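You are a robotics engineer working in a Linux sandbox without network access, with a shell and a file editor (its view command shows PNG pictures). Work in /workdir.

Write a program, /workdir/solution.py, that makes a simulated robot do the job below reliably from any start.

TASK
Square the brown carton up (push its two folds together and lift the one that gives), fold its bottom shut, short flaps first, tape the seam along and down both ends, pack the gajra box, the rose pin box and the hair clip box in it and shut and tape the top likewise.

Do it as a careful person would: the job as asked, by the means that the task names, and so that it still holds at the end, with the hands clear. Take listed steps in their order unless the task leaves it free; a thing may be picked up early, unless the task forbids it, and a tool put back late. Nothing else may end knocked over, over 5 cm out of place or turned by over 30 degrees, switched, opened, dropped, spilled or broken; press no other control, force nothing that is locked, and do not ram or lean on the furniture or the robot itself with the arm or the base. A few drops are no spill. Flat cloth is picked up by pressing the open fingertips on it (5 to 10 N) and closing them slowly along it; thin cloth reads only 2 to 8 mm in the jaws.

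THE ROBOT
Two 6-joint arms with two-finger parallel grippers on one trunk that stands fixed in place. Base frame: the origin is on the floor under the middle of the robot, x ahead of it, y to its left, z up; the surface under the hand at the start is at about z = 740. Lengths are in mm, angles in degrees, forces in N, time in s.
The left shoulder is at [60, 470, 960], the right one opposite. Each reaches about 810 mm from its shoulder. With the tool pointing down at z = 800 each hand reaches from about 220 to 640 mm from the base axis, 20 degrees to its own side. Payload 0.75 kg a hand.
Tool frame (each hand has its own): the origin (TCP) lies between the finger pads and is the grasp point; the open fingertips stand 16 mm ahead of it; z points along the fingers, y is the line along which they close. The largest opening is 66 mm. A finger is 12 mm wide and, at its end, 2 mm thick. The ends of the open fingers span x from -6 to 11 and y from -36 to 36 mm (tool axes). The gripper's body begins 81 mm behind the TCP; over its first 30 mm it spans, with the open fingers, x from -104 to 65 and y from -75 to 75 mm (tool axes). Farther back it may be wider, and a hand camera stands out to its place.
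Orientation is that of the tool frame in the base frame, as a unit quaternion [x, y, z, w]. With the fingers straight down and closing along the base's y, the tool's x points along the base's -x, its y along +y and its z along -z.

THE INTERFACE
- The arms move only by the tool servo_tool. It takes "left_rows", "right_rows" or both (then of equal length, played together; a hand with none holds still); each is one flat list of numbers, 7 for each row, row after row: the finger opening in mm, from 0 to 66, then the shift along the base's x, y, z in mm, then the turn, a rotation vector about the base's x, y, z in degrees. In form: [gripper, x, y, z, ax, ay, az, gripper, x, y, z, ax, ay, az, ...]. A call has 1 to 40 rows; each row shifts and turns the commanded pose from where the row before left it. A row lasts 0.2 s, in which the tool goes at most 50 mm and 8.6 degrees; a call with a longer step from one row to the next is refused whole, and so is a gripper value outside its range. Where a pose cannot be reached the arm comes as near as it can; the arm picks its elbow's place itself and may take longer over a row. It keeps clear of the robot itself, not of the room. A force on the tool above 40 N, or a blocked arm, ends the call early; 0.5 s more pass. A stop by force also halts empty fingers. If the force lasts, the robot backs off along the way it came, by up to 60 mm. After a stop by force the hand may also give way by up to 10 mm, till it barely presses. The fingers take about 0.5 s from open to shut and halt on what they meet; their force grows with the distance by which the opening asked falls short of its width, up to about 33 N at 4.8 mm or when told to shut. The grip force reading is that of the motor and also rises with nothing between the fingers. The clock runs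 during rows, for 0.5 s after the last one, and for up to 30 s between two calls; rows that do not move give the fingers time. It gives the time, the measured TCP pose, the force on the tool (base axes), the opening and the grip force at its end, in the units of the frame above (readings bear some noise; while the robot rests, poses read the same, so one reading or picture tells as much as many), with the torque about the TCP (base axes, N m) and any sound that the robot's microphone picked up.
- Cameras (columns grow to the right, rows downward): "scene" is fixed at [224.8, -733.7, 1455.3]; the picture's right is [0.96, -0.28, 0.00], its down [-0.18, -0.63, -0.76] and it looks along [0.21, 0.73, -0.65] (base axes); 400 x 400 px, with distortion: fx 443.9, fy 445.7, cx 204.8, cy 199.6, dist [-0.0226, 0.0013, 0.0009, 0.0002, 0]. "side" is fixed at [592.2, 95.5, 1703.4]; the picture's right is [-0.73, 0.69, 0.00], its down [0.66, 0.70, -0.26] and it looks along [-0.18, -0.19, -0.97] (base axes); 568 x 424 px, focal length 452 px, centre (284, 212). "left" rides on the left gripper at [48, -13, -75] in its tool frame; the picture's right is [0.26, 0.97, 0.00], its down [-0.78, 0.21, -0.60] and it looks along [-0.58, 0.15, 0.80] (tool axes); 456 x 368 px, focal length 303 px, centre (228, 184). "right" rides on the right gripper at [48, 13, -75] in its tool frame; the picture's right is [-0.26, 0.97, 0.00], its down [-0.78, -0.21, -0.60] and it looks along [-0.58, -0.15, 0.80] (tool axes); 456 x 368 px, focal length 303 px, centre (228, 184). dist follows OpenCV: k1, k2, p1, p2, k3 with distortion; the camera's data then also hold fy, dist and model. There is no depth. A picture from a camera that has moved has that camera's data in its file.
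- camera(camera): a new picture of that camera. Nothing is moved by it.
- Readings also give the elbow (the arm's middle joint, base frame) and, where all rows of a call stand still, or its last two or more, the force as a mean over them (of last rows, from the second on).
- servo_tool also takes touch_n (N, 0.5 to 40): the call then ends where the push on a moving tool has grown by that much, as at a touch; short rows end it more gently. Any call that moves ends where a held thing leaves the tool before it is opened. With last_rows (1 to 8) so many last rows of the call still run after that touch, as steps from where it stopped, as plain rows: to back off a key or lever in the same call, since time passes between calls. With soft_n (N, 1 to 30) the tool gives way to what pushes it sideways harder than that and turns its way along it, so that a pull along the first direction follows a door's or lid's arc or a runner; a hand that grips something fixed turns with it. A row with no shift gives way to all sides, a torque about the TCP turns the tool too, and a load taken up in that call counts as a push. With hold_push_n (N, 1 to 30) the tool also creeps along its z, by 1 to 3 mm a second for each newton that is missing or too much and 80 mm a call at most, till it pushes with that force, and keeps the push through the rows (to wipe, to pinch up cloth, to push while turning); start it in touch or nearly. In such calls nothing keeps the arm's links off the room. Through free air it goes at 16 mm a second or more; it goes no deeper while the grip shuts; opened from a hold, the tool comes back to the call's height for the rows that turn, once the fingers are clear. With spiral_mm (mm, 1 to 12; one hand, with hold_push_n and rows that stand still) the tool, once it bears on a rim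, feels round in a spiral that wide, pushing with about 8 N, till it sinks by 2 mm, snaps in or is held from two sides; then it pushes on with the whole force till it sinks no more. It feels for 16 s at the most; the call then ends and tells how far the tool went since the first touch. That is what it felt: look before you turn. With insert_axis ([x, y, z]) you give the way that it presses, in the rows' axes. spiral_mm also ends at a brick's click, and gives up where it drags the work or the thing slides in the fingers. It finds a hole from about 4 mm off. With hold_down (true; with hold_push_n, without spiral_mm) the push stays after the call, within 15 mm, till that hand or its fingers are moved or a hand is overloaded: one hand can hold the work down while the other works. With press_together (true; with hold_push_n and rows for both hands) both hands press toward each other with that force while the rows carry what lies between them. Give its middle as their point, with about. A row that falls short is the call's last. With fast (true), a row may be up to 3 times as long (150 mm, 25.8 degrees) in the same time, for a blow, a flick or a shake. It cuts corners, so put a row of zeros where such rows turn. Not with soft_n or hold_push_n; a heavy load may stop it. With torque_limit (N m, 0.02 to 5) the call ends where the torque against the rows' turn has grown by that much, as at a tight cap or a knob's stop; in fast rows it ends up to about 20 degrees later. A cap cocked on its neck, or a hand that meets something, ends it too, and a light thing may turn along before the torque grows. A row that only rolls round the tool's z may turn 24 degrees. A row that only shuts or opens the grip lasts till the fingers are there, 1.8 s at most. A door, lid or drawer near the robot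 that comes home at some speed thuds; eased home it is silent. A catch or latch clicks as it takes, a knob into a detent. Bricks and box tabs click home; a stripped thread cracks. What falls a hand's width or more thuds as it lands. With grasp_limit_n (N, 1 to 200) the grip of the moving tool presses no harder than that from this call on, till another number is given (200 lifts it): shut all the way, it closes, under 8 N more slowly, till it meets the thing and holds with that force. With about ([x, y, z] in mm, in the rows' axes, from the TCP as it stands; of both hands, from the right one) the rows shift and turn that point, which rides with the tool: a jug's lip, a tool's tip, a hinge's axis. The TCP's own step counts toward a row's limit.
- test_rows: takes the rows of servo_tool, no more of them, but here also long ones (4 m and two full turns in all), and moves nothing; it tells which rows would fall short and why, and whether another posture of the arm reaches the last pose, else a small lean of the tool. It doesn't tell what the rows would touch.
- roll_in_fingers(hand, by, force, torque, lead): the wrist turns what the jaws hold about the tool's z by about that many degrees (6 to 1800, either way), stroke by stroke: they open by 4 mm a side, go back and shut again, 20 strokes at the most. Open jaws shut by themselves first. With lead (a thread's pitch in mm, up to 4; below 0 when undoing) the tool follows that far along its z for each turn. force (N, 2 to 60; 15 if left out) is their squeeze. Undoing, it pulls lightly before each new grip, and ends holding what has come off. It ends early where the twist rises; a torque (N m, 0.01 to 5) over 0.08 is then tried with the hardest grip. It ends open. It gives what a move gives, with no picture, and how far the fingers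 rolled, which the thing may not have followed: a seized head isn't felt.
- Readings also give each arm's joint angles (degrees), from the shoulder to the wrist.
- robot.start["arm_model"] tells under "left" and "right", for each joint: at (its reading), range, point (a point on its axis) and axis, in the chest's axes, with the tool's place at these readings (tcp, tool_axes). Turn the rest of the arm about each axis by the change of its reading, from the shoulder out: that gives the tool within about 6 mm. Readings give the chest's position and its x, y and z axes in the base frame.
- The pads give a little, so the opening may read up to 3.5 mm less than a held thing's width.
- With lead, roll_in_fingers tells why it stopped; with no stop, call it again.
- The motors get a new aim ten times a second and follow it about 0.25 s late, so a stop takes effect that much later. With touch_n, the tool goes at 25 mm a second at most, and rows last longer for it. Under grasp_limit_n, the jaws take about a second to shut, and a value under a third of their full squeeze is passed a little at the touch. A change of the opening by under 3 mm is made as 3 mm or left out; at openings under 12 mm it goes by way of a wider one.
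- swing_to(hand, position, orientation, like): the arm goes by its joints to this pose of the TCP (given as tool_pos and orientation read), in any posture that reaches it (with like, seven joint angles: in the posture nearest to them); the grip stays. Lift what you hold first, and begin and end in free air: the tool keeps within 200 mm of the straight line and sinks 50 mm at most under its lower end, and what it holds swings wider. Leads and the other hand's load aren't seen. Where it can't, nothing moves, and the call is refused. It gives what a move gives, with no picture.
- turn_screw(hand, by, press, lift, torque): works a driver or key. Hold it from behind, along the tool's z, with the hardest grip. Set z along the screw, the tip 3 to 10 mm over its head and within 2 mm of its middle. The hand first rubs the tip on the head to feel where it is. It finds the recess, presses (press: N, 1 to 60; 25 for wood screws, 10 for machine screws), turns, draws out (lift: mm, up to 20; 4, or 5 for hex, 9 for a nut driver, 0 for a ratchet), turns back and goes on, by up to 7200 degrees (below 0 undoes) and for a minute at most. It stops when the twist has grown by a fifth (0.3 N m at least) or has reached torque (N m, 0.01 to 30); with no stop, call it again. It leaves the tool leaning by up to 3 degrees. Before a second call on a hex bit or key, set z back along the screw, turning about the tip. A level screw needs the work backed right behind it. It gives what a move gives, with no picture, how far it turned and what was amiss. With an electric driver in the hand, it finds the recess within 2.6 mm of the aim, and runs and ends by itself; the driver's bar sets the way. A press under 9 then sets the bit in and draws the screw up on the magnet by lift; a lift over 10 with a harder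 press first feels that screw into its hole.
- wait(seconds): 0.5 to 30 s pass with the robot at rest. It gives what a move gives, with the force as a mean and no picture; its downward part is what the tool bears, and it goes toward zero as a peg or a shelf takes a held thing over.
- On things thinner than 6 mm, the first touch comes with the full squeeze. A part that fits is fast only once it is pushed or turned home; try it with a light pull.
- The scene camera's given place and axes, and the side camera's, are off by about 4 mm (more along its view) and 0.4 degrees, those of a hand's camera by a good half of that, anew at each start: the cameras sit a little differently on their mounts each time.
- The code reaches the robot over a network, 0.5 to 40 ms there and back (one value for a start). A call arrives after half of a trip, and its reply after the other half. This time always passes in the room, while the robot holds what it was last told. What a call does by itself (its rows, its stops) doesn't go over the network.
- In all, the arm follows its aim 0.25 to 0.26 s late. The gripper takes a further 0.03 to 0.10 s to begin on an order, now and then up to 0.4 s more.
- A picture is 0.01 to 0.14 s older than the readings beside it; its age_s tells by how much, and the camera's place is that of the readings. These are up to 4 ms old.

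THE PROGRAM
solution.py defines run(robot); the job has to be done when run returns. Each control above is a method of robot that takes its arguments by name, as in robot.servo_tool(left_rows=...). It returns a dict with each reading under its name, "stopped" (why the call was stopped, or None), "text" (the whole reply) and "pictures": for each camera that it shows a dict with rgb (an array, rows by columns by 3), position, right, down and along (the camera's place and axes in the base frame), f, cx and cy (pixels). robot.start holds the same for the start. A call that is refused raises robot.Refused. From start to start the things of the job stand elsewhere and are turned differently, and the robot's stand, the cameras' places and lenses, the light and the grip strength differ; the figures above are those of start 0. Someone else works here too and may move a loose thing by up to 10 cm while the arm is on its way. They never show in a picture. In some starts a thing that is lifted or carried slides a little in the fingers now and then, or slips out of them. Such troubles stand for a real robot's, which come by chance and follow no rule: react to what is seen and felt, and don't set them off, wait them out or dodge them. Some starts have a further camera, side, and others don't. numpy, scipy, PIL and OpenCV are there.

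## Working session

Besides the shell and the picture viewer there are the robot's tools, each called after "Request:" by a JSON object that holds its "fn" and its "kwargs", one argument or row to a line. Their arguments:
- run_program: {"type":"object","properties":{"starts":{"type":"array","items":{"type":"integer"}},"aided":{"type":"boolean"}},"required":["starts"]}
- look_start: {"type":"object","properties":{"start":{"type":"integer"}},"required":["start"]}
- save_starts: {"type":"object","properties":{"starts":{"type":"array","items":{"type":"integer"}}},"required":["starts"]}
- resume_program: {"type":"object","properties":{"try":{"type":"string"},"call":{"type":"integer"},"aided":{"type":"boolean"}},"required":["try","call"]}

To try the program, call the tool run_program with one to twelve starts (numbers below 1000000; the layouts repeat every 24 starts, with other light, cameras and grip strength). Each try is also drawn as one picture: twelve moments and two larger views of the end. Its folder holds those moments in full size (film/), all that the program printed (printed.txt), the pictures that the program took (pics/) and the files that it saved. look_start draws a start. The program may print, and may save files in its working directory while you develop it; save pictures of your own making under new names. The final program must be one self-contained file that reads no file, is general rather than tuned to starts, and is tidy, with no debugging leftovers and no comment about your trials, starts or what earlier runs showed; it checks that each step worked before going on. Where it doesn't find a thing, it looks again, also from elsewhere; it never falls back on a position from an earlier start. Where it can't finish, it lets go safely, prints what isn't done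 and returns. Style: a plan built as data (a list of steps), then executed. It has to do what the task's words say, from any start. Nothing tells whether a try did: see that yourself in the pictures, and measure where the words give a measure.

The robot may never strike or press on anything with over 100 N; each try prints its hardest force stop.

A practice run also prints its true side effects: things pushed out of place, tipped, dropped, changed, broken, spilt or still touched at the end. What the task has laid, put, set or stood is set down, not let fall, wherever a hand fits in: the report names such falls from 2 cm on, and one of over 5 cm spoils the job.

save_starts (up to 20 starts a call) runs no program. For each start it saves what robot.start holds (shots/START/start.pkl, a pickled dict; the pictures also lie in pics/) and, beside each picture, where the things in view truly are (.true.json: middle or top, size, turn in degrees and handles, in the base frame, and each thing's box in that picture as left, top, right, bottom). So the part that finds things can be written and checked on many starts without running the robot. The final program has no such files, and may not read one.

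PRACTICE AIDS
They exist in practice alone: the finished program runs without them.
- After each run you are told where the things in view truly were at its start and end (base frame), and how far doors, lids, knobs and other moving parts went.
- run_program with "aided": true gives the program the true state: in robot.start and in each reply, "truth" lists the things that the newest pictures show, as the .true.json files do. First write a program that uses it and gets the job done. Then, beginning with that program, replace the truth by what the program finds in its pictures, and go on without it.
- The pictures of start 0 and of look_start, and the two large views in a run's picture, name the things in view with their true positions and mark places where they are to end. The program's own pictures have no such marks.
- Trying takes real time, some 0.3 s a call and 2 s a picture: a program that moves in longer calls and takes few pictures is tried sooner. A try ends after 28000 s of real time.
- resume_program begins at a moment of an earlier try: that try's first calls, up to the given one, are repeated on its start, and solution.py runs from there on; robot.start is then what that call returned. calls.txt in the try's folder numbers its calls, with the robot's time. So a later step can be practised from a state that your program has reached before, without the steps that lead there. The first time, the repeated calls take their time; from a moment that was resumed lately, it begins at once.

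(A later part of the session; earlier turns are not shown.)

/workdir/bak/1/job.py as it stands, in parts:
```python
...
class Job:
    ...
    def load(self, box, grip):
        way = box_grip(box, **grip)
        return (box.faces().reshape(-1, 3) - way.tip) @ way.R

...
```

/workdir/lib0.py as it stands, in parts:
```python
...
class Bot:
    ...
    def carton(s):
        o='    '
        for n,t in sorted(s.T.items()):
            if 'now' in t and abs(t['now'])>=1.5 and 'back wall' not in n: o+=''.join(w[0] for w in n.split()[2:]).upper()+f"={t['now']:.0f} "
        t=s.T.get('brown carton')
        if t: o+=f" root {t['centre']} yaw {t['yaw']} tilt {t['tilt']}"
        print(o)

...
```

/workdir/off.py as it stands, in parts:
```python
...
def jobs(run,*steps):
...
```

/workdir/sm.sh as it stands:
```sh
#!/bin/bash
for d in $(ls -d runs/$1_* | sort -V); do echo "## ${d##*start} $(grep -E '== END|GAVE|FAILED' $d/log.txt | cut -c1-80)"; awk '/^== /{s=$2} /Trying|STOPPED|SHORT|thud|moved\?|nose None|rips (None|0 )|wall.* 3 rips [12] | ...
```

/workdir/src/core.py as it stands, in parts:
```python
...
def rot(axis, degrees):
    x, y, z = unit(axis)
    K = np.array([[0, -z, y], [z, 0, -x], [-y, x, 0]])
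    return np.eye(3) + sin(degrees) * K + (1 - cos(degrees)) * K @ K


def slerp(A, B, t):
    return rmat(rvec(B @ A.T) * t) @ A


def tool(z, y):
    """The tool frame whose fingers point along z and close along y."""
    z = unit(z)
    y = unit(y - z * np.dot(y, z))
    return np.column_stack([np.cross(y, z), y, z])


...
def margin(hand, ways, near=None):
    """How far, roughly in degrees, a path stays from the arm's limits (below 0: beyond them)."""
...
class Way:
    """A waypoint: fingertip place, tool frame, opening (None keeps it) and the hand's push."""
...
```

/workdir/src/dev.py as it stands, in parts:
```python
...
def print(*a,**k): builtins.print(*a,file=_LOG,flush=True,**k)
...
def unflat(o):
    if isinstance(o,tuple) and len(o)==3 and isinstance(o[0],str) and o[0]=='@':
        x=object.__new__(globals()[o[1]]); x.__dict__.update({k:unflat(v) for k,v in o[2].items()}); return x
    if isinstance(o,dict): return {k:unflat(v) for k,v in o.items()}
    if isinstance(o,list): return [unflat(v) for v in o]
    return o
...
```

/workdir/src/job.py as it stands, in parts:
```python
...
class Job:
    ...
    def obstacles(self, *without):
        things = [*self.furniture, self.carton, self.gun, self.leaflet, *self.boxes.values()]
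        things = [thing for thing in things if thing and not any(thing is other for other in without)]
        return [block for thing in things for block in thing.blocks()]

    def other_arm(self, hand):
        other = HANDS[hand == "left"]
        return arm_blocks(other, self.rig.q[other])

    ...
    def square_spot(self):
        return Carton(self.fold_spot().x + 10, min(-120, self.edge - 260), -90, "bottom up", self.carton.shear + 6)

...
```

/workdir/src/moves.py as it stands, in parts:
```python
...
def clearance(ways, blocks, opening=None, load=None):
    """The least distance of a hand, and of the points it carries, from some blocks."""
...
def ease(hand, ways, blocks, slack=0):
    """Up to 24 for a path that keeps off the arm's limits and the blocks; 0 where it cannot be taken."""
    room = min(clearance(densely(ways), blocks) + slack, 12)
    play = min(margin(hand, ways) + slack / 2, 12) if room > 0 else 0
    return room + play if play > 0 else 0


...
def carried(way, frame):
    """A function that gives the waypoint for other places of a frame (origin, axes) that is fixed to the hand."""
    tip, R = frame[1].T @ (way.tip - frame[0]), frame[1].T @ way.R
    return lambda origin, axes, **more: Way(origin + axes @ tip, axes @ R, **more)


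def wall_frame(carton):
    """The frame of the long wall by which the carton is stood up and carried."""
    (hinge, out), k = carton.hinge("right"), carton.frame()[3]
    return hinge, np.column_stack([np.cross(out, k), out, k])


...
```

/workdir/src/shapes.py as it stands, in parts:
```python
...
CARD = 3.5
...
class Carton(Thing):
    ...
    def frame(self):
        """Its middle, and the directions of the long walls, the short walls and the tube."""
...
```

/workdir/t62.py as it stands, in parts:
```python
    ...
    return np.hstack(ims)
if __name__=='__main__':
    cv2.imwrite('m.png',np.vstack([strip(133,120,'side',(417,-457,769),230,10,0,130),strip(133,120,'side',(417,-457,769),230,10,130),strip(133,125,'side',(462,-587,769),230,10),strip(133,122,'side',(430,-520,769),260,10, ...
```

Request:
{"fn": "run_program", "kwargs": {
  "starts": [131,134,135,138,142,143],
  "aided": true
}}

```text
start 131: the program ran to its end; ended at 1962 s after 856 calls; force stops 0; side effects: none; picture: runs/137_start131/film.png
truly, at the start (base frame, mm): gajra box middle [345.0, 148.0, 758.0], turned -106.0 degrees; brown carton inside top [424.0, -106.0, 813.0], turned -111.0 degrees; rose pin box middle [517.0, 125.0, 755.0], turned -121.0 degrees; hair clip box middle [658.0, 160.0, 757.0], turned 8.0 degrees; brown carton back bottom flap middle [336.0, -222.0, 751.0], turned to 0.0 degrees (shut 90.0, open 0.0); brown carton back wall middle [412.0, -251.0, 751.0], turned to 178.0 degrees (shut 90.0, open 0.0); brown carton front bottom flap middle [385.0, -91.0, 742.0], turned to 0.0 degrees (shut 90.0, open 0.0); brown carton right bottom flap middle [329.0, -251.0, 744.0], turned to -0.0 degrees (shut 90.0, open 0.0); brown carton left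 bottom flap middle [399.0, -64.0, 748.0], turned to 0.0 degrees (shut 90.0, open 0.0); brown carton right wall middle [401.0, -279.0, 744.0], turned to 2.0 degrees (shut 90.0, open 0.0); brown carton left wall middle [472.0, -91.0, 748.0], turned to 2.0 degrees (shut 90.0, open 0.0); brown carton back top flap middle [488.0, -279.0, 751.0], turned to 0.0 degrees (shut 90.0, open 0.0); brown carton right top flap middle [474.0, -306.0, 744.0], turned to -0.0 degrees (shut 90.0, open 0.0); brown carton front top flap middle [537.0, -148.0, 742.0], turned to 0.0 degrees (shut 90.0, open 0.0); brown carton left top flap middle [544.0, -119.0, 748.0], turned to 0.0 degrees (shut 90.0, open 0.0); carton leaflet middle [729.0, -153.0, 873.0], turned -86.0 degrees
truly, at the end (base frame, mm): brown carton middle [359.0, -102.0, 787.0], turned 164.0 degrees; gajra box middle [440.0, -53.0, 765.0], turned -103.0 degrees; brown carton inside top [379.0, -33.0, 748.0], turned 164.0 degrees; rose pin box middle [318.0, -18.0, 762.0], turned -102.0 degrees; hair clip box middle [378.0, -28.0, 761.0], turned -104.0 degrees; brown carton front top flap middle [369.0, -68.0, 833.0], turned to 90.3 degrees (shut 90.0, open 0.0); red tape gun middle [560.0, -485.0, 769.0], turned 8.0 degrees; brown carton left top flap middle [441.0, -51.0, 829.0], turned to 90.0 degrees (shut 90.0, open 0.0); brown carton right top flap middle [313.0, -14.0, 829.0], turned to 90.0 degrees (shut 90.0, open 0.0)
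truly, parts that move: brown carton back bottom flap turns from 90 (shut) to 0 (open) degrees: 0 at the start, -1 to 90.4 on the way, 90 at the end; brown carton back wall turns from 90 (shut) to 0 (open) degrees: 178 at the start, 45 to 178 on the way, 91.5 at the end; brown carton front bottom flap turns from 90 (shut) to 0 (open) degrees: 0 at the start, -0.4 to 90.4 on the way, 90 at the end; brown carton right bottom flap turns from 90 (shut) to 0 (open) degrees: -0 at the start, -0 to 135.2 on the way, 89.7 at the end; brown carton left bottom flap turns from 90 (shut) to 0 (open) degrees: 0 at the start, 0 to 132 on the way, 89.7 at the end; brown carton right wall turns from 90 (shut) to 0 (open) degrees: 2 at the start, 2 to 135 on the way, 88.5 at the end; brown carton left wall turns from 90 (shut) to 0 (open) degrees: 2 at the start, 2 to 135 on the way, 88.5 at the end; brown carton back top flap turns from 90 (shut) to 0 (open) degrees: 0 at the start, -116.7 to 90.4 on the way, 90.3 at the end

start 134: the program ran to its end; ended at 308 s after 140 calls; force stops 0; side effects: none; picture: runs/137_start134/film.png
truly, at the start (base frame, mm): brown carton middle [397.0, -129.0, 742.0], turned -90.0 degrees; gajra box middle [297.0, 59.0, 758.0], turned 108.0 degrees; brown carton inside top [358.0, -129.0, 813.0], turned -90.0 degrees; rose pin box middle [520.0, 185.0, 755.0], turned 10.0 degrees; hair clip box middle [429.0, 52.0, 757.0], turned -49.0 degrees; brown carton back bottom flap middle [315.0, -269.0, 751.0], turned to 0.0 degrees (shut 90.0, open 0.0); brown carton left bottom flap middle [320.0, -99.0, 748.0], turned to 0.0 degrees (shut 90.0, open 0.0); brown carton front bottom flap middle [316.0, -129.0, 742.0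], turned to 0.0 degrees (shut 90.0, open 0.0); brown carton back wall middle [396.0, -269.0, 751.0], turned to 178.0 degrees (shut 90.0, open 0.0); brown carton left wall middle [397.0, -99.0, 748.0], turned to 2.0 degrees (shut 90.0, open 0.0); brown carton left top flap middle [475.0, -100.0, 748.0], turned to 0.0 degrees (shut 90.0, open 0.0); brown carton back top flap middle [478.0, -270.0, 751.0], turned to 0.0 degrees (shut 90.0, open 0.0); brown carton front top flap middle [478.0, -130.0, 742.0], turned to 0.0 degrees (shut 90.0, open 0.0); carton leaflet middle [630.0, -96.0, 873.0], turned -85.0 degrees; red tape gun middle [416.0, -469.0, 769.0], turned 14.0 degrees
truly, at the end (base frame, mm): brown carton middle [396.0, -94.0, 742.0], turned -84.0 degrees; gajra box middle [303.0, 188.0, 758.0], turned -179.0 degrees; brown carton inside top [356.0, -98.0, 813.0], turned -84.0 degrees; rose pin box middle [520.0, 185.0, 755.0], turned 10.0 degrees; hair clip box middle [471.0, 98.0, 757.0], turned 91.0 degrees; brown carton back bottom flap middle [324.0, -196.0, 849.0], turned to 0.0 degrees (shut 90.0, open 0.0); brown carton right bottom flap middle [334.0, -250.0, 794.0], turned to -0.0 degrees (shut 90.0, open 0.0); brown carton back wall middle [405.0, -188.0, 849.0], turned to 132.5 degrees (shut 90.0, open 0.0); brown carton front bottom flap middle [315.0, -102.0, 742.0], turned to 0.1 degrees (shut 90.0, open 0.0); brown carton right wall middle [411.0, -242.0, 794.0], turned to 47.5 degrees (shut 90.0, open 0.0); brown carton left bottom flap middle [313.0, -48.0, 796.0], turned to 0.4 degrees (shut 90.0, open 0.0); brown carton left wall middle [390.0, -40.0, 797.0], turned to 47.5 degrees (shut 90.0, open 0.0); brown carton back top flap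 middle [486.0, -180.0, 849.0], turned to 0.0 degrees (shut 90.0, open 0.0); brown carton right top flap middle [488.0, -234.0, 794.0], turned to 0.0 degrees (shut 90.0, open 0.0); brown carton front top flap middle [477.0, -86.0, 742.0], turned to 0.1 degrees (shut 90.0, open 0.0); brown carton left top flap middle [467.0, -32.0, 797.0], turned to 0.0 degrees (shut 90.0, open 0.0)
truly, parts that move: brown carton back bottom flap turns from 90 (shut) to 0 (open) degrees: 0 at the start, 0 to 0 on the way, 0 at the end; brown carton left bottom flap turns from 90 (shut) to 0 (open) degrees: 0 at the start, 0 to 0.4 on the way, 0.4 at the end; brown carton front bottom flap turns from 90 (shut) to 0 (open) degrees: 0 at the start, 0 to 0.1 on the way, 0.1 at the end; brown carton back wall turns from 90 (shut) to 0 (open) degrees: 178 at the start, 82 to 178 on the way, 132.5 at the end; brown carton left wall turns from 90 (shut) to 0 (open) degrees: 2 at the start, 2 to 98 on the way, 47.5 at the end; brown carton left top flap turns from 90 (shut) to 0 (open) degrees: 0 at the start, 0 to 0 on the way, 0 at the end; brown carton back top flap turns from 90 (shut) to 0 (open) degrees: 0 at the start, 0 to 0 on the way, 0 at the end; brown carton front top flap turns from 90 (shut) to 0 (open) degrees: 0 at the start, 0 to 0.1 on the way, 0.1 at the end

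start 135: the program ran to its end; ended at 1686 s after 654 calls; force stops 0; side effects: none; picture: runs/137_start135/film.png
truly, at the start (base frame, mm): brown carton middle [416.0, -94.0, 742.0], turned -71.0 degrees; gajra box middle [318.0, 163.0, 758.0], turned -73.0 degrees; brown carton inside top [379.0, -106.0, 813.0], turned -71.0 degrees; rose pin box middle [450.0, 147.0, 755.0], turned 49.0 degrees; hair clip box middle [685.0, 143.0, 757.0], turned 45.0 degrees; brown carton left bottom flap middle [333.0, -90.0, 748.0], turned to 0.0 degrees (shut 90.0, open 0.0); brown carton front bottom flap middle [339.0, -119.0, 742.0], turned to 0.0 degrees (shut 90.0, open 0.0); brown carton left wall middle [407.0, -65.0, 748.0], turned to 2.0 degrees (shut 90.0, open 0.0); brown carton back bottom flap middle [384.0, -252.0, 751.0], turned to 0.0 degrees (shut 90.0, open 0.0); brown carton back wall middle [461.0, -226.0, 751.0], turned to 178.0 degrees (shut 90.0, open 0.0); brown carton left top flap middle [480.0, -40.0, 748.0], turned to 0.0 degrees (shut 90.0, open 0.0); brown carton front top flap middle [493.0, -68.0, 742.0], turned to 0.0 degrees (shut 90.0, open 0.0); brown carton back top flap middle [538.0, -200.0, 751.0], turned to 0.0 degrees (shut 90.0, open 0.0); red tape gun middle [440.0, -410.0, 769.0], turned 3.0 degrees; carton leaflet middle [727.0, -184.0, 873.0], turned -88.0 degrees
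truly, at the end (base frame, mm): brown carton middle [348.0, -88.0, 787.0], turned 160.0 degrees; gajra box middle [431.0, -44.0, 765.0], turned -112.0 degrees; brown carton inside top [372.0, -20.0, 748.0], turned 160.0 degrees; rose pin box middle [308.0, -4.0, 762.0], turned -110.0 degrees; hair clip box middle [373.0, -11.0, 761.0], turned -111.0 degrees; silk kerchief middle [463.0, -641.0, 765.0], its own corners [[355.0, -660.0, 804.0], [375.0, -545.0, 740.0], [603.0, -679.0, 741.0], [513.0, -765.0, 776.0]], 27% lying open; red tape gun middle [444.0, -419.0, 769.0], turned -8.0 degrees; brown carton back top flap middle [383.0, 14.0, 833.0], turned to 90.3 degrees (shut 90.0, open 0.0); brown carton back wall middle [395.0, 48.0, 787.0], turned to 90.4 degrees (shut 90.0, open 0.0)
truly, parts that move: brown carton left bottom flap turns from 90 (shut) to 0 (open) degrees: 0 at the start, 0 to 136.3 on the way, 89.7 at the end; brown carton front bottom flap turns from 90 (shut) to 0 (open) degrees: 0 at the start, 0 to 90.4 on the way, 90 at the end; brown carton left wall turns from 90 (shut) to 0 (open) degrees: 2 at the start, 2 to 135 on the way, 89.6 at the end; brown carton back bottom flap turns from 90 (shut) to 0 (open) degrees: 0 at the start, -1.5 to 90.4 on the way, 90 at the end; brown carton back wall turns from 90 (shut) to 0 (open) degrees: 178 at the start, 45 to 178 on the way, 90.4 at the end; brown carton left top flap turns from 90 (shut) to 0 (open) degrees: 0 at the start, 0 to 129.2 on the way, 90 at the end; brown carton front top flap turns from 90 (shut) to 0 (open) degrees: 0 at the start, -0.8 to 90.3 on the way, 90.3 at the end; brown carton back top flap turns from 90 (shut) to 0 (open) degrees: 0 at the start, -113.4 to 90.3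 on the way, 90.3 at the end

start 138: the program ran to its end; ended at 1293 s after 639 calls; force stops 0; side effects: gajra box on the floor; picture: runs/137_start138/film.png
truly, at the start (base frame, mm): gajra box middle [373.0, 154.0, 758.0], turned -72.0 degrees; brown carton inside top [418.0, -46.0, 813.0], turned -114.0 degrees; rose pin box middle [463.0, 137.0, 755.0], turned -87.0 degrees; hair clip box middle [629.0, 153.0, 757.0], turned -4.0 degrees; brown carton back wall middle [398.0, -190.0, 751.0], turned to 178.0 degrees (shut 90.0, open 0.0); brown carton back bottom flap middle [323.0, -158.0, 751.0], turned to 0.0 degrees (shut 90.0, open 0.0); brown carton right wall middle [385.0, -218.0, 744.0], turned to 2.0 degrees (shut 90.0, open 0.0); brown carton right bottom flap middle [315.0, -187.0, 744.0], turned to -0.0 degrees (shut 90.0, open 0.0); brown carton back top flap middle [472.0, -223.0, 751.0], turned to 0.0 degrees (shut 90.0, open 0.0); brown carton right top flap middle [456.0, -249.0, 744.0], turned to -0.0 degrees (shut 90.0, open 0.0); brown carton front bottom flap middle [379.0, -30.0, 742.0], turned to 0.0 degrees (shut 90.0, open 0.0); brown carton left wall middle [466.0, -35.0, 748.0], turned to 2.0 degrees (shut 90.0, open 0.0); brown carton left bottom flap middle [395.0, -4.0, 748.0], turned to 0.0 degrees (shut 90.0, open 0.0); brown carton front top flap middle [528.0, -95.0, 742.0], turned to 0.0 degrees (shut 90.0, open 0.0); brown carton left top flap middle [537.0, -66.0, 748.0], turned to 0.0 degrees (shut 90.0, open 0.0); carton leaflet middle [710.0, -114.0, 873.0], turned -87.0 degrees
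truly, at the end (base frame, mm): brown carton middle [353.0, -300.0, 787.0], turned 163.0 degrees; gajra box middle [307.0, 241.0, 18.0], turned 33.0 degrees; rose pin box middle [463.0, 137.0, 755.0], turned -87.0 degrees; hair clip box middle [629.0, 153.0, 757.0], turned -4.0 degrees; brown carton front top flap middle [353.0, -300.0, 869.0], turned to 0.1 degrees (shut 90.0, open 0.0); brown carton right top flap middle [275.0, -200.0, 865.0], turned to 0.0 degrees (shut 90.0, open 0.0); brown carton left top flap middle [469.0, -261.0, 865.0], turned to 0.2 degrees (shut 90.0, open 0.0); brown carton right wall middle [275.0, -200.0, 787.0], turned to 87.8 degrees (shut 90.0, open 0.0); brown carton front bottom flap middle [363.0, -266.0, 742.0], turned to 90.2 degrees (shut 90.0, open 0.0); brown carton back top flap middle [400.0, -131.0, 849.0], turned to -64.1 degrees (shut 90.0, open 0.0); brown carton left wall middle [469.0, -261.0, 787.0], turned to 87.8 degrees (shut 90.0, open 0.0); brown carton right bottom flap middle [309.0, -209.0, 746.0], turned to 89.9 degrees (shut 90.0, open 0.0); brown carton back wall middle [391.0, -161.0, 787.0], turned to 92.2 degrees (shut 90.0, open 0.0); brown carton left bottom flap middle [435.0, -251.0, 746.0], turned to 89.9 degrees (shut 90.0, open 0.0); brown carton back bottom flap middle [380.0, -195.0, 742.0], turned to 90.2 degrees (shut 90.0, open 0.0); red tape gun middle [531.0, -478.0, 769.0], turned 8.0 degrees
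truly, parts that move: brown carton back wall turns from 90 (shut) to 0 (open) degrees: 178 at the start, 45 to 178 on the way, 92.2 at the end; brown carton back bottom flap turns from 90 (shut) to 0 (open) degrees: 0 at the start, -0.3 to 90.4 on the way, 90.2 at the end; brown carton right wall turns from 90 (shut) to 0 (open) degrees: 2 at the start, 2 to 135 on the way, 87.8 at the end; brown carton right bottom flap turns from 90 (shut) to 0 (open) degrees: -0 at the start, -0.2 to 132 on the way, 89.9 at the end; brown carton back top flap turns from 90 (shut) to 0 (open) degrees: 0 at the start, -113.3 to 3.6 on the way, -64.1 at the end; brown carton right top flap turns from 90 (shut) to 0 (open) degrees: -0 at the start, -0 to -0 on the way, 0 at the end; brown carton front bottom flap turns from 90 (shut) to 0 (open) degrees: 0 at the start, -0.6 to 90.3 on the way, 90.2 at the end; brown carton left wall turns from 90 (shut) to 0 (open) degrees: 2 at the start, 2 to 135 on the way, 87.8 at the end

start 142: the program ran to its end; ended at 281 s after 135 calls; force stops 0; side effects: none; picture: runs/137_start142/film.png
truly, at the start (base frame, mm): gajra box middle [305.0, 95.0, 758.0], turned -77.0 degrees; brown carton inside top [427.0, -109.0, 813.0], turned -105.0 degrees; rose pin box middle [610.0, 108.0, 755.0], turned -94.0 degrees; hair clip box middle [431.0, 88.0, 757.0], turned 60.0 degrees; brown carton left bottom flap middle [398.0, -70.0, 748.0], turned to 0.0 degrees (shut 90.0, open 0.0); brown carton back bottom flap middle [350.0, -233.0, 751.0], turned to 0.0 degrees (shut 90.0, open 0.0); brown carton front bottom flap middle [387.0, -98.0, 742.0], turned to 0.0 degrees (shut 90.0, open 0.0); brown carton right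 bottom flap middle [346.0, -263.0, 744.0], turned to -0.0 degrees (shut 90.0, open 0.0); brown carton back wall middle [429.0, -254.0, 751.0], turned to 178.0 degrees (shut 90.0, open 0.0); brown carton left wall middle [473.0, -90.0, 748.0], turned to 2.0 degrees (shut 90.0, open 0.0); brown carton right wall middle [421.0, -284.0, 744.0], turned to 2.0 degrees (shut 90.0, open 0.0); brown carton back top flap middle [508.0, -275.0, 751.0], turned to 0.0 degrees (shut 90.0, open 0.0); brown carton left top flap middle [548.0, -110.0, 748.0], turned to 0.0 degrees (shut 90.0, open 0.0); brown carton front top flap middle [544.0, -140.0, 742.0], turned to 0.0 degrees (shut 90.0, open 0.0); brown carton right top flap middle [496.0, -303.0, 744.0], turned to -0.0 degrees (shut 90.0, open 0.0); carton leaflet middle [697.0, -190.0, 873.0], turned -90.0 degrees
truly, at the end (base frame, mm): brown carton middle [333.0, -109.0, 742.0], turned -87.0 degrees; gajra box middle [284.0, 188.0, 758.0], turned 1.0 degrees; brown carton inside top [293.0, -111.0, 813.0], turned -87.0 degrees; rose pin box middle [610.0, 108.0, 755.0], turned -94.0 degrees; hair clip box middle [431.0, 88.0, 757.0], turned 60.0 degrees; red tape gun middle [411.0, -492.0, 769.0], turned 8.0 degrees; brown carton back bottom flap middle [257.0, -208.0, 849.0], turned to 0.0 degrees (shut 90.0, open 0.0); brown carton right bottom flap middle [265.0, -262.0, 794.0], turned to -0.0 degrees (shut 90.0, open 0.0); brown carton back wall middle [339.0, -203.0, 849.0], turned to 132.5 degrees (shut 90.0, open 0.0); brown carton right wall middle [342.0, -257.0, 794.0], turned to 47.5 degrees (shut 90.0, open 0.0); brown carton right top flap middle [419.0, -252.0, 794.0], turned to -0.0 degrees (shut 90.0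, open 0.0); brown carton back top flap middle [420.0, -198.0, 849.0], turned to 0.0 degrees (shut 90.0, open 0.0); silk kerchief middle [413.0, -691.0, 765.0], its own corners [[305.0, -710.0, 804.0], [325.0, -595.0, 740.0], [553.0, -729.0, 741.0], [463.0, -815.0, 776.0]], 27% lying open
truly, parts that move: brown carton left bottom flap turns from 90 (shut) to 0 (open) degrees: 0 at the start, 0 to 0.3 on the way, 0.3 at the end; brown carton back bottom flap turns from 90 (shut) to 0 (open) degrees: 0 at the start, 0 to 0 on the way, 0 at the end; brown carton front bottom flap turns from 90 (shut) to 0 (open) degrees: 0 at the start, 0 to 0.2 on the way, 0.2 at the end; brown carton right bottom flap turns from 90 (shut) to 0 (open) degrees: -0 at the start, -0 to -0 on the way, -0 at the end; brown carton back wall turns from 90 (shut) to 0 (open) degrees: 178 at the start, 81.9 to 178 on the way, 132.5 at the end; brown carton left wall turns from 90 (shut) to 0 (open) degrees: 2 at the start, 2 to 98.1 on the way, 47.5 at the end; brown carton right wall turns from 90 (shut) to 0 (open) degrees: 2 at the start, 2 to 98.1 on the way, 47.5 at the end; brown carton back top flap turns from 90 (shut) to 0 (open) degrees: 0 at the start, 0 to 0 on the way, 0 at the end

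start 143: the program ran to its end; ended at 2123 s after 880 calls; force stops 0; side effects: none; picture: runs/137_start143/film.png
truly, at the start (base frame, mm): brown carton middle [468.0, -66.0, 742.0], turned -102.0 degrees; gajra box middle [343.0, 144.0, 758.0], turned 130.0 degrees; brown carton inside top [430.0, -57.0, 813.0], turned -102.0 degrees; rose pin box middle [463.0, 199.0, 755.0], turned -84.0 degrees; hair clip box middle [646.0, 166.0, 757.0], turned 138.0 degrees; brown carton back bottom flap middle [359.0, -185.0, 751.0], turned to 0.0 degrees (shut 90.0, open 0.0); brown carton front bottom flap middle [389.0, -49.0, 742.0], turned to 0.0 degrees (shut 90.0, open 0.0); brown carton left bottom flap middle [399.0, -20.0, 748.0], turned to 0.0 degrees (shut 90.0, open 0.0); brown carton right bottom flap middle [357.0, -216.0, 744.0], turned to -0.0 degrees (shut 90.0, open 0.0); brown carton back wall middle [439.0, -203.0, 751.0], turned to 178.0 degrees (shut 90.0, open 0.0); brown carton left wall middle [475.0, -36.0, 748.0], turned to 2.0 degrees (shut 90.0, open 0.0); brown carton right wall middle [432.0, -232.0, 744.0], turned to 2.0 degrees (shut 90.0, open 0.0); brown carton back top flap middle [518.0, -220.0, 751.0], turned to 0.0 degrees (shut 90.0, open 0.0); brown carton front top flap middle [548.0, -83.0, 742.0], turned to 0.0 degrees (shut 90.0, open 0.0); brown carton left top flap middle [550.0, -53.0, 748.0], turned to 0.0 degrees (shut 90.0, open 0.0); brown carton right top flap middle [508.0, -248.0, 744.0], turned to -0.0 degrees (shut 90.0, open 0.0)
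truly, at the end (base frame, mm): brown carton middle [349.0, -88.0, 787.0], turned 159.0 degrees; gajra box middle [430.0, -46.0, 765.0], turned -113.0 degrees; brown carton inside top [375.0, -21.0, 748.0], turned 159.0 degrees; rose pin box middle [317.0, 5.0, 762.0], turned 69.0 degrees; hair clip box middle [373.0, -17.0, 761.0], turned 69.0 degrees; silk kerchief middle [463.0, -641.0, 765.0], its own corners [[355.0, -660.0, 804.0], [375.0, -545.0, 740.0], [603.0, -679.0, 741.0], [513.0, -765.0, 776.0]], 27% lying open; red tape gun middle [452.0, -457.0, 769.0], turned -12.0 degrees; brown carton right top flap middle [313.0, 3.0, 829.0], turned to 90.0 degrees (shut 90.0, open 0.0)
truly, parts that move: brown carton back bottom flap turns from 90 (shut) to 0 (open) degrees: 0 at the start, -2 to 90.4 on the way, 90 at the end; brown carton front bottom flap turns from 90 (shut) to 0 (open) degrees: 0 at the start, -0.3 to 90.4 on the way, 90 at the end; brown carton left bottom flap turns from 90 (shut) to 0 (open) degrees: 0 at the start, 0 to 134.8 on the way, 89.7 at the end; brown carton right bottom flap turns from 90 (shut) to 0 (open) degrees: -0 at the start, -0 to 137.3 on the way, 89.7 at the end; brown carton back wall turns from 90 (shut) to 0 (open) degrees: 178 at the start, 45 to 178 on the way, 90.1 at the end; brown carton left wall turns from 90 (shut) to 0 (open) degrees: 2 at the start, 2 to 135 on the way, 89.9 at the end; brown carton right wall turns from 90 (shut) to 0 (open) degrees: 2 at the start, 2 to 135 on the way, 89.9 at the end; brown carton back top flap turns from 90 (shut) to 0 (open) degrees: 0 at the start, -111.8 to 90.4 on the way, 90.3 at the end
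```

```bash
cd /workdir; ./sm.sh 137 5 2>&1 | grep -v roll_ | cut -c1-150; tail -14 runs/137_start134/log.txt | cut -c1-170; sed -n '/def find_stance/,/def slide_flat/p;/def squeeze_open/,/def stand_up/p' src/job.py | sed -n '1,12p;40,80p'; grep -n "edge\|front\|thud" runs/137_start138/log.txt | head -5 | cut -c1-160
```

```text
## 131 == END [1962|856] T 379,-31,166 sh92 f90,90,90,90
: Trying NOSIDE
12: moved? Carton share 0.99 area 57792 d 12
13: moved? Gun share 0.20 area 163 d 6
14: Trying to shut and tape the bottom: the gun has slipped or caught on the carton.
## 134 !! FAILED Cap("row 1 (row 1: the arm would meet the robot's body") ['run:2450', 
: Trying NOSIDE
6: Trying to square the carton up: the right hand cannot get at the carton's open end.
6: Trying to square the carton up: the right hand cannot get at the carton's open end.
6: SHORT right row 3 (row 3: the arm would meet the robot's body; short by 9.0 mm and 2.0 degrees)
6: SHORT right row 1 (row 1: the arm would meet the robot's body; short by 18.0 mm and 4.0 degrees)
## 135 == END [1686|654] T 372,-20,161 sh90 f90,90,90,90
: Trying NOSIDE
5: moved? Carton share 0.57 area 3512 d 6
## 138 !! FAILED Cap('neither hand gets at the gajra box') ['run:2450', 'execute:2259',
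: Trying NOSIDE
3: HEARD thud thud
6: Trying to square the carton up: the right hand cannot get at the carton's open end.
13: moved? Gun share 0.50 area 0 d 0
18: moved? Carton share 0.38 area 505 d 4
## 142 !! FAILED Cap('the left hand cannot get at the flat carton') ['run:2450', 'execu
: Trying NOSIDE
6: Trying to square the carton up: the right hand cannot get at the carton's open end.
4: Trying to square the carton up: the left hand cannot get at the flat carton.
4: Trying to square the carton up: the left hand cannot get at the flat carton.
4: Trying to square the carton up: the left hand cannot get at the flat carton.
## 143 == END [2123|880] T 377,-20,160 sh90 f90,90,90,90
: Trying NOSIDE
13: moved? Gun share 0.50 area 0 d 0
Trying to square the carton up: row 1 (row 1: the arm would meet the robot's body.
== 2 find_stance  [300|132] T 400,-141,-84 sh48
== 3 clear_table  [300|133] T 400,-141,-84 sh48
== 4 slide_flat  [300|133] T 400,-141,-84 sh48
  carton 401,-150,-83 sh44 err 0,-8,1 T 400,-141,-84 sh48
== 5 squeeze_open  [300|134] T 400,-141,-84 sh48
== 6 stand_up  [300|134] T 400,-141,-84 sh48
   SHORT right row 3 (row 3: the arm would meet the robot's body; short by 9.0 mm and 2.0 degrees)
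   SHORT right row 1 (row 1: the arm would meet the robot's body; short by 19.0 mm and 4.0 degrees)
!! TROUBLE ['stand_up:1549', 'must:1106']
   [308|139] R[285 -198 844] e[0 0 0] F[-1 0 1] g66.0 T 400,-141,-84 sh48
!! FAILED Cap("row 1 (row 1: the arm would meet the robot's body") ['run:2450', 'execute:2259', 'f:2443']
[308|140] R[285 -198 844] e[0 0 0] F[-1 0 1] g66.0 T 400,-141,-84 sh48
real 255s
    def find_stance(self):
        """Sees whether trouble has left the empty carton flat, lying open or standing."""
        if not self.attempt:
            return
        guesses = [Carton(0, 0, yaw, "lying", shear) for yaw in (-115, -90, -65) for shear in (2, 50)]
        if self.carton.stance != "lying":
            guesses += [replace(self.carton, x=0, y=0, yaw=self.carton.yaw + turn) for turn in (0, 60, 120)]
        found = self.find("carton", lambda views: self.eyes.search(views, guesses, CARTON_AREA, POSE + ("shear",)))
        usual, shear = -90 if found.stance == "lying" else -150, found.shear if found.shear > 10 else 2
        self.carton = replace(found, yaw=usual + wrap(found.yaw - usual, 180), shear=shear)

    def slide_flat(self):
        def gives_way(crease):
            nonlocal height
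            for gap in (16, 12, 8) + (5, 0) * 5:
                self.must(left=stop(0, 1, roll, pitch),
                          right=lifter(2, 0, height).shifted(e * gap, 60, -e * 2 * (gap == 0)), step=4, rest=1)
                miss = crease - rig.pose("right")[0][2]
                if gap == 0 and abs(miss) < 0.9:
                    break
                height += 0.8 * miss * (gap != 5)
            if squeeze((2, 3), (2, 6)) - squeeze((5, 9), *[(9, 13)] * 8, (26, 12), rest=3) > 4:
                return True
            squeeze((2, 6), (2, 0))

        options = [(pitch / 5, [stop(0, 0, roll, pitch).shifted(Z * z - e * 14) for z in (60, 5)], (roll, pitch))
                   for roll, pitch in product((1, -1), (0, 8, 16))]
        roll, pitch = self.pick("left", options, "the fold", carton)
        first = {"left": stop(0, 0, roll, pitch).shifted(-e * 16, 0, -Z * 2),
                 "right": lifter(carton.shear - 2, 0).shifted(e * 22 - Z, 60, -Z * 3)}
        for hand in HANDS:
            self.go(hand, first[hand].shifted(Z * 50, first[hand].grip))
        self.confirm(carton)
        self.must(**{hand: touch_down(way) for hand, way in first.items()}, step=8, rest=1)
        height, table = 3 * (carton.shear < 10), rig.pose("right")[0][2]
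        if carton.shear < 10 and not any(gives_way(table + crease) for crease in (8, 9.5, 6.5, 8.5)):
            raise Trouble("the flat carton does not give")
        squeeze((26, 11), (35, 10), (50, 7), (70, 5), (85, 4), (100, 4))
        rig.move(right=rig.goal["right"], rest=10)
        self.must(right=[lifter(85, 0, 3), lifter(70, 0, 3), lifter(70, 0, 8).shifted(e * 45),
                         lifter(70, 0, 70).shifted(e * 50)],
                  left=[stop(100, 0, roll, pitch)] * 3 + [stop(60, 0, roll, pitch).shifted(Z * 60 - e * 50)], step=7)
        self.carton = replace(carton, shear=55)
        self.carton.x, self.carton.y, _ = fold + e * (100 + WIDTH / 2 * cos(55))
        self.rest()
        if not self.find_carton("shear").is_open():
            raise Trouble("the carton did not open")

    def stand_up(self):
12:   HEARD thud thud
```

```bash
cd /workdir && cat > t65.py <<'E'
exec(open('off.py').read())
for r in sys.argv[1:]:
  for d in sorted(glob.glob(f'runs/{r}_*')):
    SN,SH=pickle.load(open(d+'/data.pkl','rb'))
    for i,t,n,st in SN:
        if i==3:
            j=unflat(pickle.loads(zlib.decompress(st))[0]); s=int(d.split('start')[1]); print(f'L{s%24}({s},{len(j.eyes.fixed)}) {j.front:.0f},{j.edge:.0f} leaf {j.leaflet.x:.0f},{j.leaflet.y:.0f}',end='; '); break
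  print()
E
python3 t65.py 137 135 132 130; sed -n 3,26p runs/137_start134/log.txt | cut -c1-130 | grep -v "box"; sed -n '/def stand_up/,/def bend_square/p;/def squeeze_spot/,/def fold_spot/p' src/job.py
```

```text
L11(131,1) 252,222 leaf 634,-136; L14(134,1) 230,218 leaf 537,-119; L15(135,1) 260,268 leaf 641,-174; L18(138,1) 252,252 leaf 611,-106; L22(142,1) 216,217 leaf 470,-228; L23(143,1) 256,263 leaf 650,-156; 
L10(130,2) 258,274 leaf 644,-140; L12(132,2) 258,268 leaf 641,-148; L13(133,2) 260,269 leaf 650,-124; L14(134,1) 230,218 leaf 537,-119; L16(136,1) 208,263 leaf 596,-132; L17(137,2) 310,224 leaf 677,-229; L19(139,2) 258,267 leaf 590,-132; L20(140,2) 268,271 leaf 635,-140; L21(141,2) 256,270 leaf 617,-68; 
L5(101,2) 250,124 leaf 644,-284; L6(102,2) 256,272 leaf 636,-146; L14(110,2) 202,221 leaf 526,-110; L15(111,2) 254,271 leaf 624,-190; L16(112,2) 208,272 leaf 596,-124; L17(113,2) 306,224 leaf 679,-220; L18(114,2) 260,215 leaf 613,-127; L19(115,2) 256,270 leaf 593,-124; L20(116,2) 264,268 leaf 634,-142; L21(117,2) 260,275 leaf 617,-60; L20(92,2) 262,265 leaf 632,-132; L3(99,2) 204,220 leaf 596,-188; 
L14(62,2) 202,218 leaf 530,-111; L16(64,2) 214,274 leaf 596,-140; L21(69,2) 260,274 leaf 614,-68; L14(86,2) 226,214 leaf 530,-111; L18(90,2) 252,221 leaf 613,-119; L19(91,2) 264,271 leaf 593,-124; L20(92,2) 262,265 leaf 632,-132; L21(93,2) 258,274 leaf 614,-68; L22(94,2) 206,220 leaf 602,-196; L23(95,2) 258,274 leaf 653,-156; L0(96,2) 216,217 leaf 602,-196; L1(97,2) 252,175 leaf 647,-228; 
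  gun red t 429,-445,16 err 13,24,2
  table 234,222 leaflet 539,-111 carton 396,-200,-90 sh2 T 396,-199,-90 sh2 [0. 0. 0. 0. 0. 0.] [0. 0. 0. 0. 0. 0.]
== 1 calibrate  [20|15] T 396,-199,-90 sh2
  table 230,218 leaflet 537,-119 carton 394,-204,-90 sh2 T 396,-199,-90 sh2 [ 0.5 -0.3 -0.   0.3 -0.2 -1.5] [-0.2  0.2  0.1 -1.4  
== 2 find_stance  [140|59] T 396,-199,-90 sh2
== 3 clear_table  [140|59] T 396,-199,-90 sh2
== 4 slide_flat  [197|82] T 396,-199,-90 sh2
== 5 squeeze_open  [219|89] T 404,-160,-84 sh2
== 6 stand_up  [269|107] T 400,-141,-84 sh48
!! TROUBLE ['stand_up:1546', 'pick:1144']
   [269|108] T 400,-141,-84 sh48
Trying to square the carton up: the right hand cannot get at the carton's open end.
== 2 find_stance  [275|112] T 400,-141,-84 sh48
== 3 clear_table  [275|113] T 400,-141,-84 sh48
== 4 slide_flat  [275|113] T 400,-141,-84 sh48
  carton 401,-150,-83 sh44 err 0,-8,1 T 400,-141,-84 sh48
== 5 squeeze_open  [275|114] T 400,-141,-84 sh48
== 6 stand_up  [275|114] T 400,-141,-84 sh48
!! TROUBLE ['stand_up:1546', 'pick:1144']
   [275|115] T 400,-141,-84 sh48
Trying to square the carton up: the right hand cannot get at the carton's open end.
== 2 find_stance  [281|119] T 400,-141,-84 sh48
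== 3 clear_table  [281|120] T 400,-141,-84 sh48
== 4 slide_flat  [281|120] T 400,-141,-84 sh48
    def squeeze_spot(self):
        x = min(max(420, self.front + 100), self.leaflet.x - 135)
        return Carton(x, min(self.gun.y + 305, self.edge - 385), -84)

    def fold_spot(self, y=-165):
    def stand_up(self):
        """Pinches the upper wall through the open end and turns the carton up onto its top flaps."""
        carton, goal, options = self.carton, self.square_spot(), []
        if carton.stance != "lying":
            return
        hinge, axes = wall_frame(carton)
        e, _, k = axes.T
        for along, turn, roll in product((0, -25, -50), (0, -12, -24, 12), (1, -1)):
            R = tool(rot(Z, turn) @ -k, Z * roll)
            held = Way(hinge + e * along - k * 6 + Z * CARD / 2, R)
            ways = [Way(held.tip - R[:, 2] * back + Z * up, rot(np.cross(Z, R[:, 2]), tilt) @ R, 64)
                    for back, up, tilt in ((100, 6, 40), (62, 0, 31), (0, 0, 7))]
            pose = carried(held, (hinge, axes))
            middle, last = carton.frame()[0], goal.frame()[0]
            for f, height in ((0, 25), (0.2, 62), (0.45, 45), (0.75, 35), (1, 18), (1, 0)):
                A = slerp(axes, wall_frame(goal)[1], f)
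                centre = middle + (last - middle) * min(1, f / 0.45) + Z * height
                ways.append(pose(centre + A @ axes.T @ (hinge - middle), A))
            options.append((abs(along) / 12 + abs(turn) / 6, ways, ways))
        ways = self.pick("right", options, "the carton's open end", carton)
        self.go("right", ways[0])
        self.confirm(carton)
        self.must(right=ways[1:3], step=10, rest=1)
        self.pinch("right")
        self.carton = goal
        self.must(right=ways[3:], step=10, turn=4, rest=2)

    def bend_square(self):
```

```bash
cd /workdir && sed -n '/^def margin/,/^def route/p' src/core.py src/moves.py | head -60; cat > t66.py <<'E'
exec(open('off.py').read())
name,job,feed=list(jobs('137_start134',6))[1]
def opts(self,carton,turns,appr):
    goal, options = self.square_spot(), []
    hinge, axes = wall_frame(carton); e, _, k = axes.T
    for along, turn, roll in product((0, -25, -50), turns, (1, -1)):
        R = tool(rot(Z, turn) @ -k, Z * roll)
        held = Way(hinge + e * along - k * 6 + Z * CARD / 2, R)
        ways = [Way(held.tip - R[:, 2] * back + Z * up, rot(np.cross(Z, R[:, 2]), tilt) @ R, 64) for back, up, tilt in appr]
        pose = carried(held, (hinge, axes)); middle, last = carton.frame()[0], goal.frame()[0]
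        for f, height in ((0, 25), (0.2, 62), (0.45, 45), (0.75, 35), (1, 18), (1, 0)):
            A = slerp(axes, wall_frame(goal)[1], f)
            centre = middle + (last - middle) * min(1, f / 0.45) + Z * height
            ways.append(pose(centre + A @ axes.T @ (hinge - middle), A))
        options.append(((along,turn,roll), ways))
    return options
if __name__=='__main__':
  obs=job.obstacles(job.carton)+job.other_arm('right')
  print(job.carton.x,job.carton.y,job.carton.yaw,job.carton.shear)
  for sh in (44,48):
    c=replace(job.carton,shear=sh)
    o=opts(job,c,(0,-12,-24,-36,12,24,36),((100, 6, 40), (62, 0, 31), (0, 0, 7)))
    for key,ways in sorted(o,key=lambda o:-ease('right',o[1],obs))[:5]:
        print(sh,key,f"{ease('right',ways,obs):.0f}",'m',np.array([margin('right',[w]) for w in ways]),'c',np.array([clearance([w],obs) for w in ways]),ways[2].tip)
E
python3 t66.py
```

```text
def margin(hand, ways, near=None):
    """How far, roughly in degrees, a path stays from the arm's limits (below 0: beyond them)."""
    least = np.inf
    for way in densely(ways):
        q = near = joints(hand, way.tip, way.R, near)
        reach = np.linalg.norm(way.tip - way.R[:, 2] * HAND - SHOULDER[hand])
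        least = min(least, (597 - reach) / 2, 68 - q[1], 150 - q[2], 168 - abs(q[3]),
                    116 - q[4], q[4] + 98, abs(q[4]) - 12, 171 - abs(q[5]))
    return least


def give(hand, q, push):
    """Degrees by which the joints yield to the arm's weight and to the hand's push."""
    tip, R, places, axes = chain(hand, q)

    def lever(point, force):
        return np.sum(np.cross(point - places, force) * axes, axis=1) / 1000

    elbow, wrist = places[2], places[3]
    weight = (lever(wrist + R[:, 2] * 80, -Z) + lever((elbow + wrist) / 2, -Z) * vec(0, 1, 1, 0, 0, 0)
              + lever(elbow, -Z) * vec(0, 1.5, 0, 0, 0, 0))
    return SAG * weight - np.degrees(lever(tip, push) / STIFFNESS)


class Way:
    """A waypoint: fingertip place, tool frame, opening (None keeps it) and the hand's push."""

    def __init__(self, tip, R, grip=None, push=(0, 0, 0)):
        self.tip, self.R, self.grip, self.push = np.asarray(tip, float), R, grip, np.asarray(push, float)

    def shifted(self, by, grip=None, push=(0, 0, 0)):
        return Way(self.tip + by, self.R, grip, push)

    def toward(self, end, share):
        return Way(self.tip + (end.tip - self.tip) * share, slerp(self.R, end.R, share),
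                   self.grip if end.grip is None else end.grip, self.push + (end.push - self.push) * share)


class Trouble(Exception):
    """A step did not work."""


class Rig:
    """Moves the fingertips along waypoints, making up for the joints' zero errors, sag and friction."""

    def __init__(self, robot):
        self.robot = robot
        self.reading = robot.start
        self.sent, self.goal, self.q, self.aim, self.slack = {}, {}, {}, {}, {}
        self.zero = {hand: np.zeros(6) for hand in HANDS}
        self.relaxed, self.heard, self.stop = set(), "", ""
        for hand in HANDS:
            self.restart(hand, 66.0)
            self.sent[hand] = (vec(*self.reading[hand + "_tool_pos"]) + Z * 8, DOWN)

    def note(self, reply):
        self.reading = reply
        self.heard += reply.get("heard", "")
        return reply

401.0 -149.5 -83.0 44.0
44 (0, 0, 1) 0 m [ 5.  6. 12. 12. 15. -1. 27. 40. 41.] c [  8.  -5.   1.  -0.  91. 153. 205. 174. 156.] [ 368. -204.  843.]
44 (0, 0, -1) 0 m [ 5.  6. 12. 12. 15. 31. 44. 40. 41.] c [  8.  -5.   1.  -0.  91. 153. 205. 174. 156.] [ 368. -204.  843.]
44 (0, -12, 1) 0 m [17. 17. 21. 21. 24. -3. 20. 29. 32.] c [  8.  -5.   1.  -0.  92. 152. 201. 172. 154.] [ 368. -204.  843.]
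44 (0, -12, -1) 0 m [17. 17. 21. 21. 24. 40. 47. 29. 32.] c [  8.  -5.   1.  -0.  92. 152. 201. 172. 154.] [ 368. -204.  843.]
44 (0, -24, 1) 0 m [29. 28. 28. 26. 29. -4. 17. 16. 19.] c [  8.  -5.   1.  -0.  90. 152. 195. 166. 153.] [ 368. -204.  843.]
48 (0, -12, -1) 14 m [17. 17. 21. 21. 25. 41. 46. 28. 31.] c [ 14.   2.   8.   6.  96. 155. 204. 171. 154.] [ 368. -201.  849.]
48 (0, -24, -1) 14 m [30. 29. 29. 26. 35. 41. 33. 15. 18.] c [ 14.   2.   8.   6.  95. 155. 199. 163. 152.] [ 368. -201.  849.]
48 (-25, -12, -1) 14 m [23. 23. 26. 26. 30. 46. 44. 22. 25.] c [ 14.   2.   8.   6.  94. 155. 204. 169. 154.] [ 364. -176.  849.]
48 (-50, -12, -1) 14 m [28. 28. 29. 28. 36. 51. 41. 13. 16.] c [ 14.   2.   8.   6.  93. 154. 204. 168. 154.] [ 361. -151.  849.]
48 (-50, 0, -1) 14 m [16. 17. 22. 22. 26. 38. 49. 28. 31.] c [ 14.   2.   8.   6.  93. 155. 207. 174. 156.] [ 361. -151.  849.]
```

```bash
cd /workdir && sed -n '/^def ease/,/^def [a-bd-z]/p' src/moves.py | head -24; cat > t67.py <<'E'
__name__='x'
exec(open('t66.py').read().replace('((0, 25),','((0, H0),'))
obs=job.obstacles(job.carton)+job.other_arm('right')
for x in (420,401,385,370):
  for sh in (44,48):
    c=replace(job.carton,shear=sh,x=x); out=[]
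    for s in (0,8,16):
        H0=25+1.5*s
        o=opts(job,c,(0,-12,-24),((100, 6+s/2, 40+s), (62, s/2, 31+s), (0, 0, 7+s/2)))
        key,ways=max(o,key=lambda o:ease('right',o[1],obs))
        out.append(f"{s}: {key} {ease('right',ways,obs):.0f} {np.array([clearance([w],obs) for w in ways[:4]])}")
    print(x,sh,' | '.join(out))
E
python3 t67.py
```

```text
def ease(hand, ways, blocks, slack=0):
    """Up to 24 for a path that keeps off the arm's limits and the blocks; 0 where it cannot be taken."""
    room = min(clearance(densely(ways), blocks) + slack, 12)
    play = min(margin(hand, ways) + slack / 2, 12) if room > 0 else 0
    return room + play if play > 0 else 0


def choose(hand, options, blocks=(), slack=0):
    """Of (cost, waypoints, result) options, the result that is easiest for its cost."""
    best = (-np.inf, None)
    for cost, ways, result in sorted(options, key=lambda option: option[0]):
        if 24 - cost <= best[0]:
            break
        value = ease(hand, ways, blocks, slack)
        if value and value - cost > best[0]:
            best = (value - cost, result)
    return best[1]


def joint_path(stops):
420 44 0: (0, 0, 1) 0 [ 8.  9.  1. -0.] | 8: (0, -12, -1) 24 [28. 20. 16. 12.] | 16: (0, -12, -1) 24 [46. 37. 31. 24.]
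420 48 0: (0, -12, -1) 18 [14.  9.  8.  6.] | 8: (0, -12, -1) 24 [35. 26. 23. 18.] | 16: (0, -12, -1) 24 [52. 41. 38. 30.]
401 44 0: (0, 0, 1) 0 [ 8. -5.  1. -0.] | 8: (0, -24, -1) 21 [25.  9. 16. 12.] | 16: (0, -12, -1) 24 [35. 25. 27. 24.]
401 48 0: (0, -12, -1) 14 [14.  2.  8.  6.] | 8: (0, -24, -1) 23 [29. 13. 23. 18.] | 16: (0, -12, -1) 24 [40. 32. 31. 30.]
385 44 0: (0, 0, 1) 0 [ 3. -7.  1. -0.] | 8: (0, 0, 1) 0 [16.  4.  7. 12.] | 16: (0, -12, -1) 24 [25. 24. 18. 24.]
385 48 0: (0, 0, 1) 0 [ 9. -7.  3.  6.] | 8: (0, -12, -1) 14 [22. 10. 14. 18.] | 16: (0, -12, -1) 24 [30. 30. 25. 30.]
370 44 0: (0, 0, 1) 0 [  2. -16.  -5.  -0.] | 8: (0, 0, 1) 0 [ 7.  4.  7. 12.] | 16: (0, 0, 1) 0 [17. 23. 18. 24.]
370 48 0: (0, 0, 1) 0 [  5. -10.   2.   6.] | 8: (0, 0, 1) 0 [13. 10. 13. 18.] | 16: (0, -12, -1) 13 [21. 29. 25. 30.]
```

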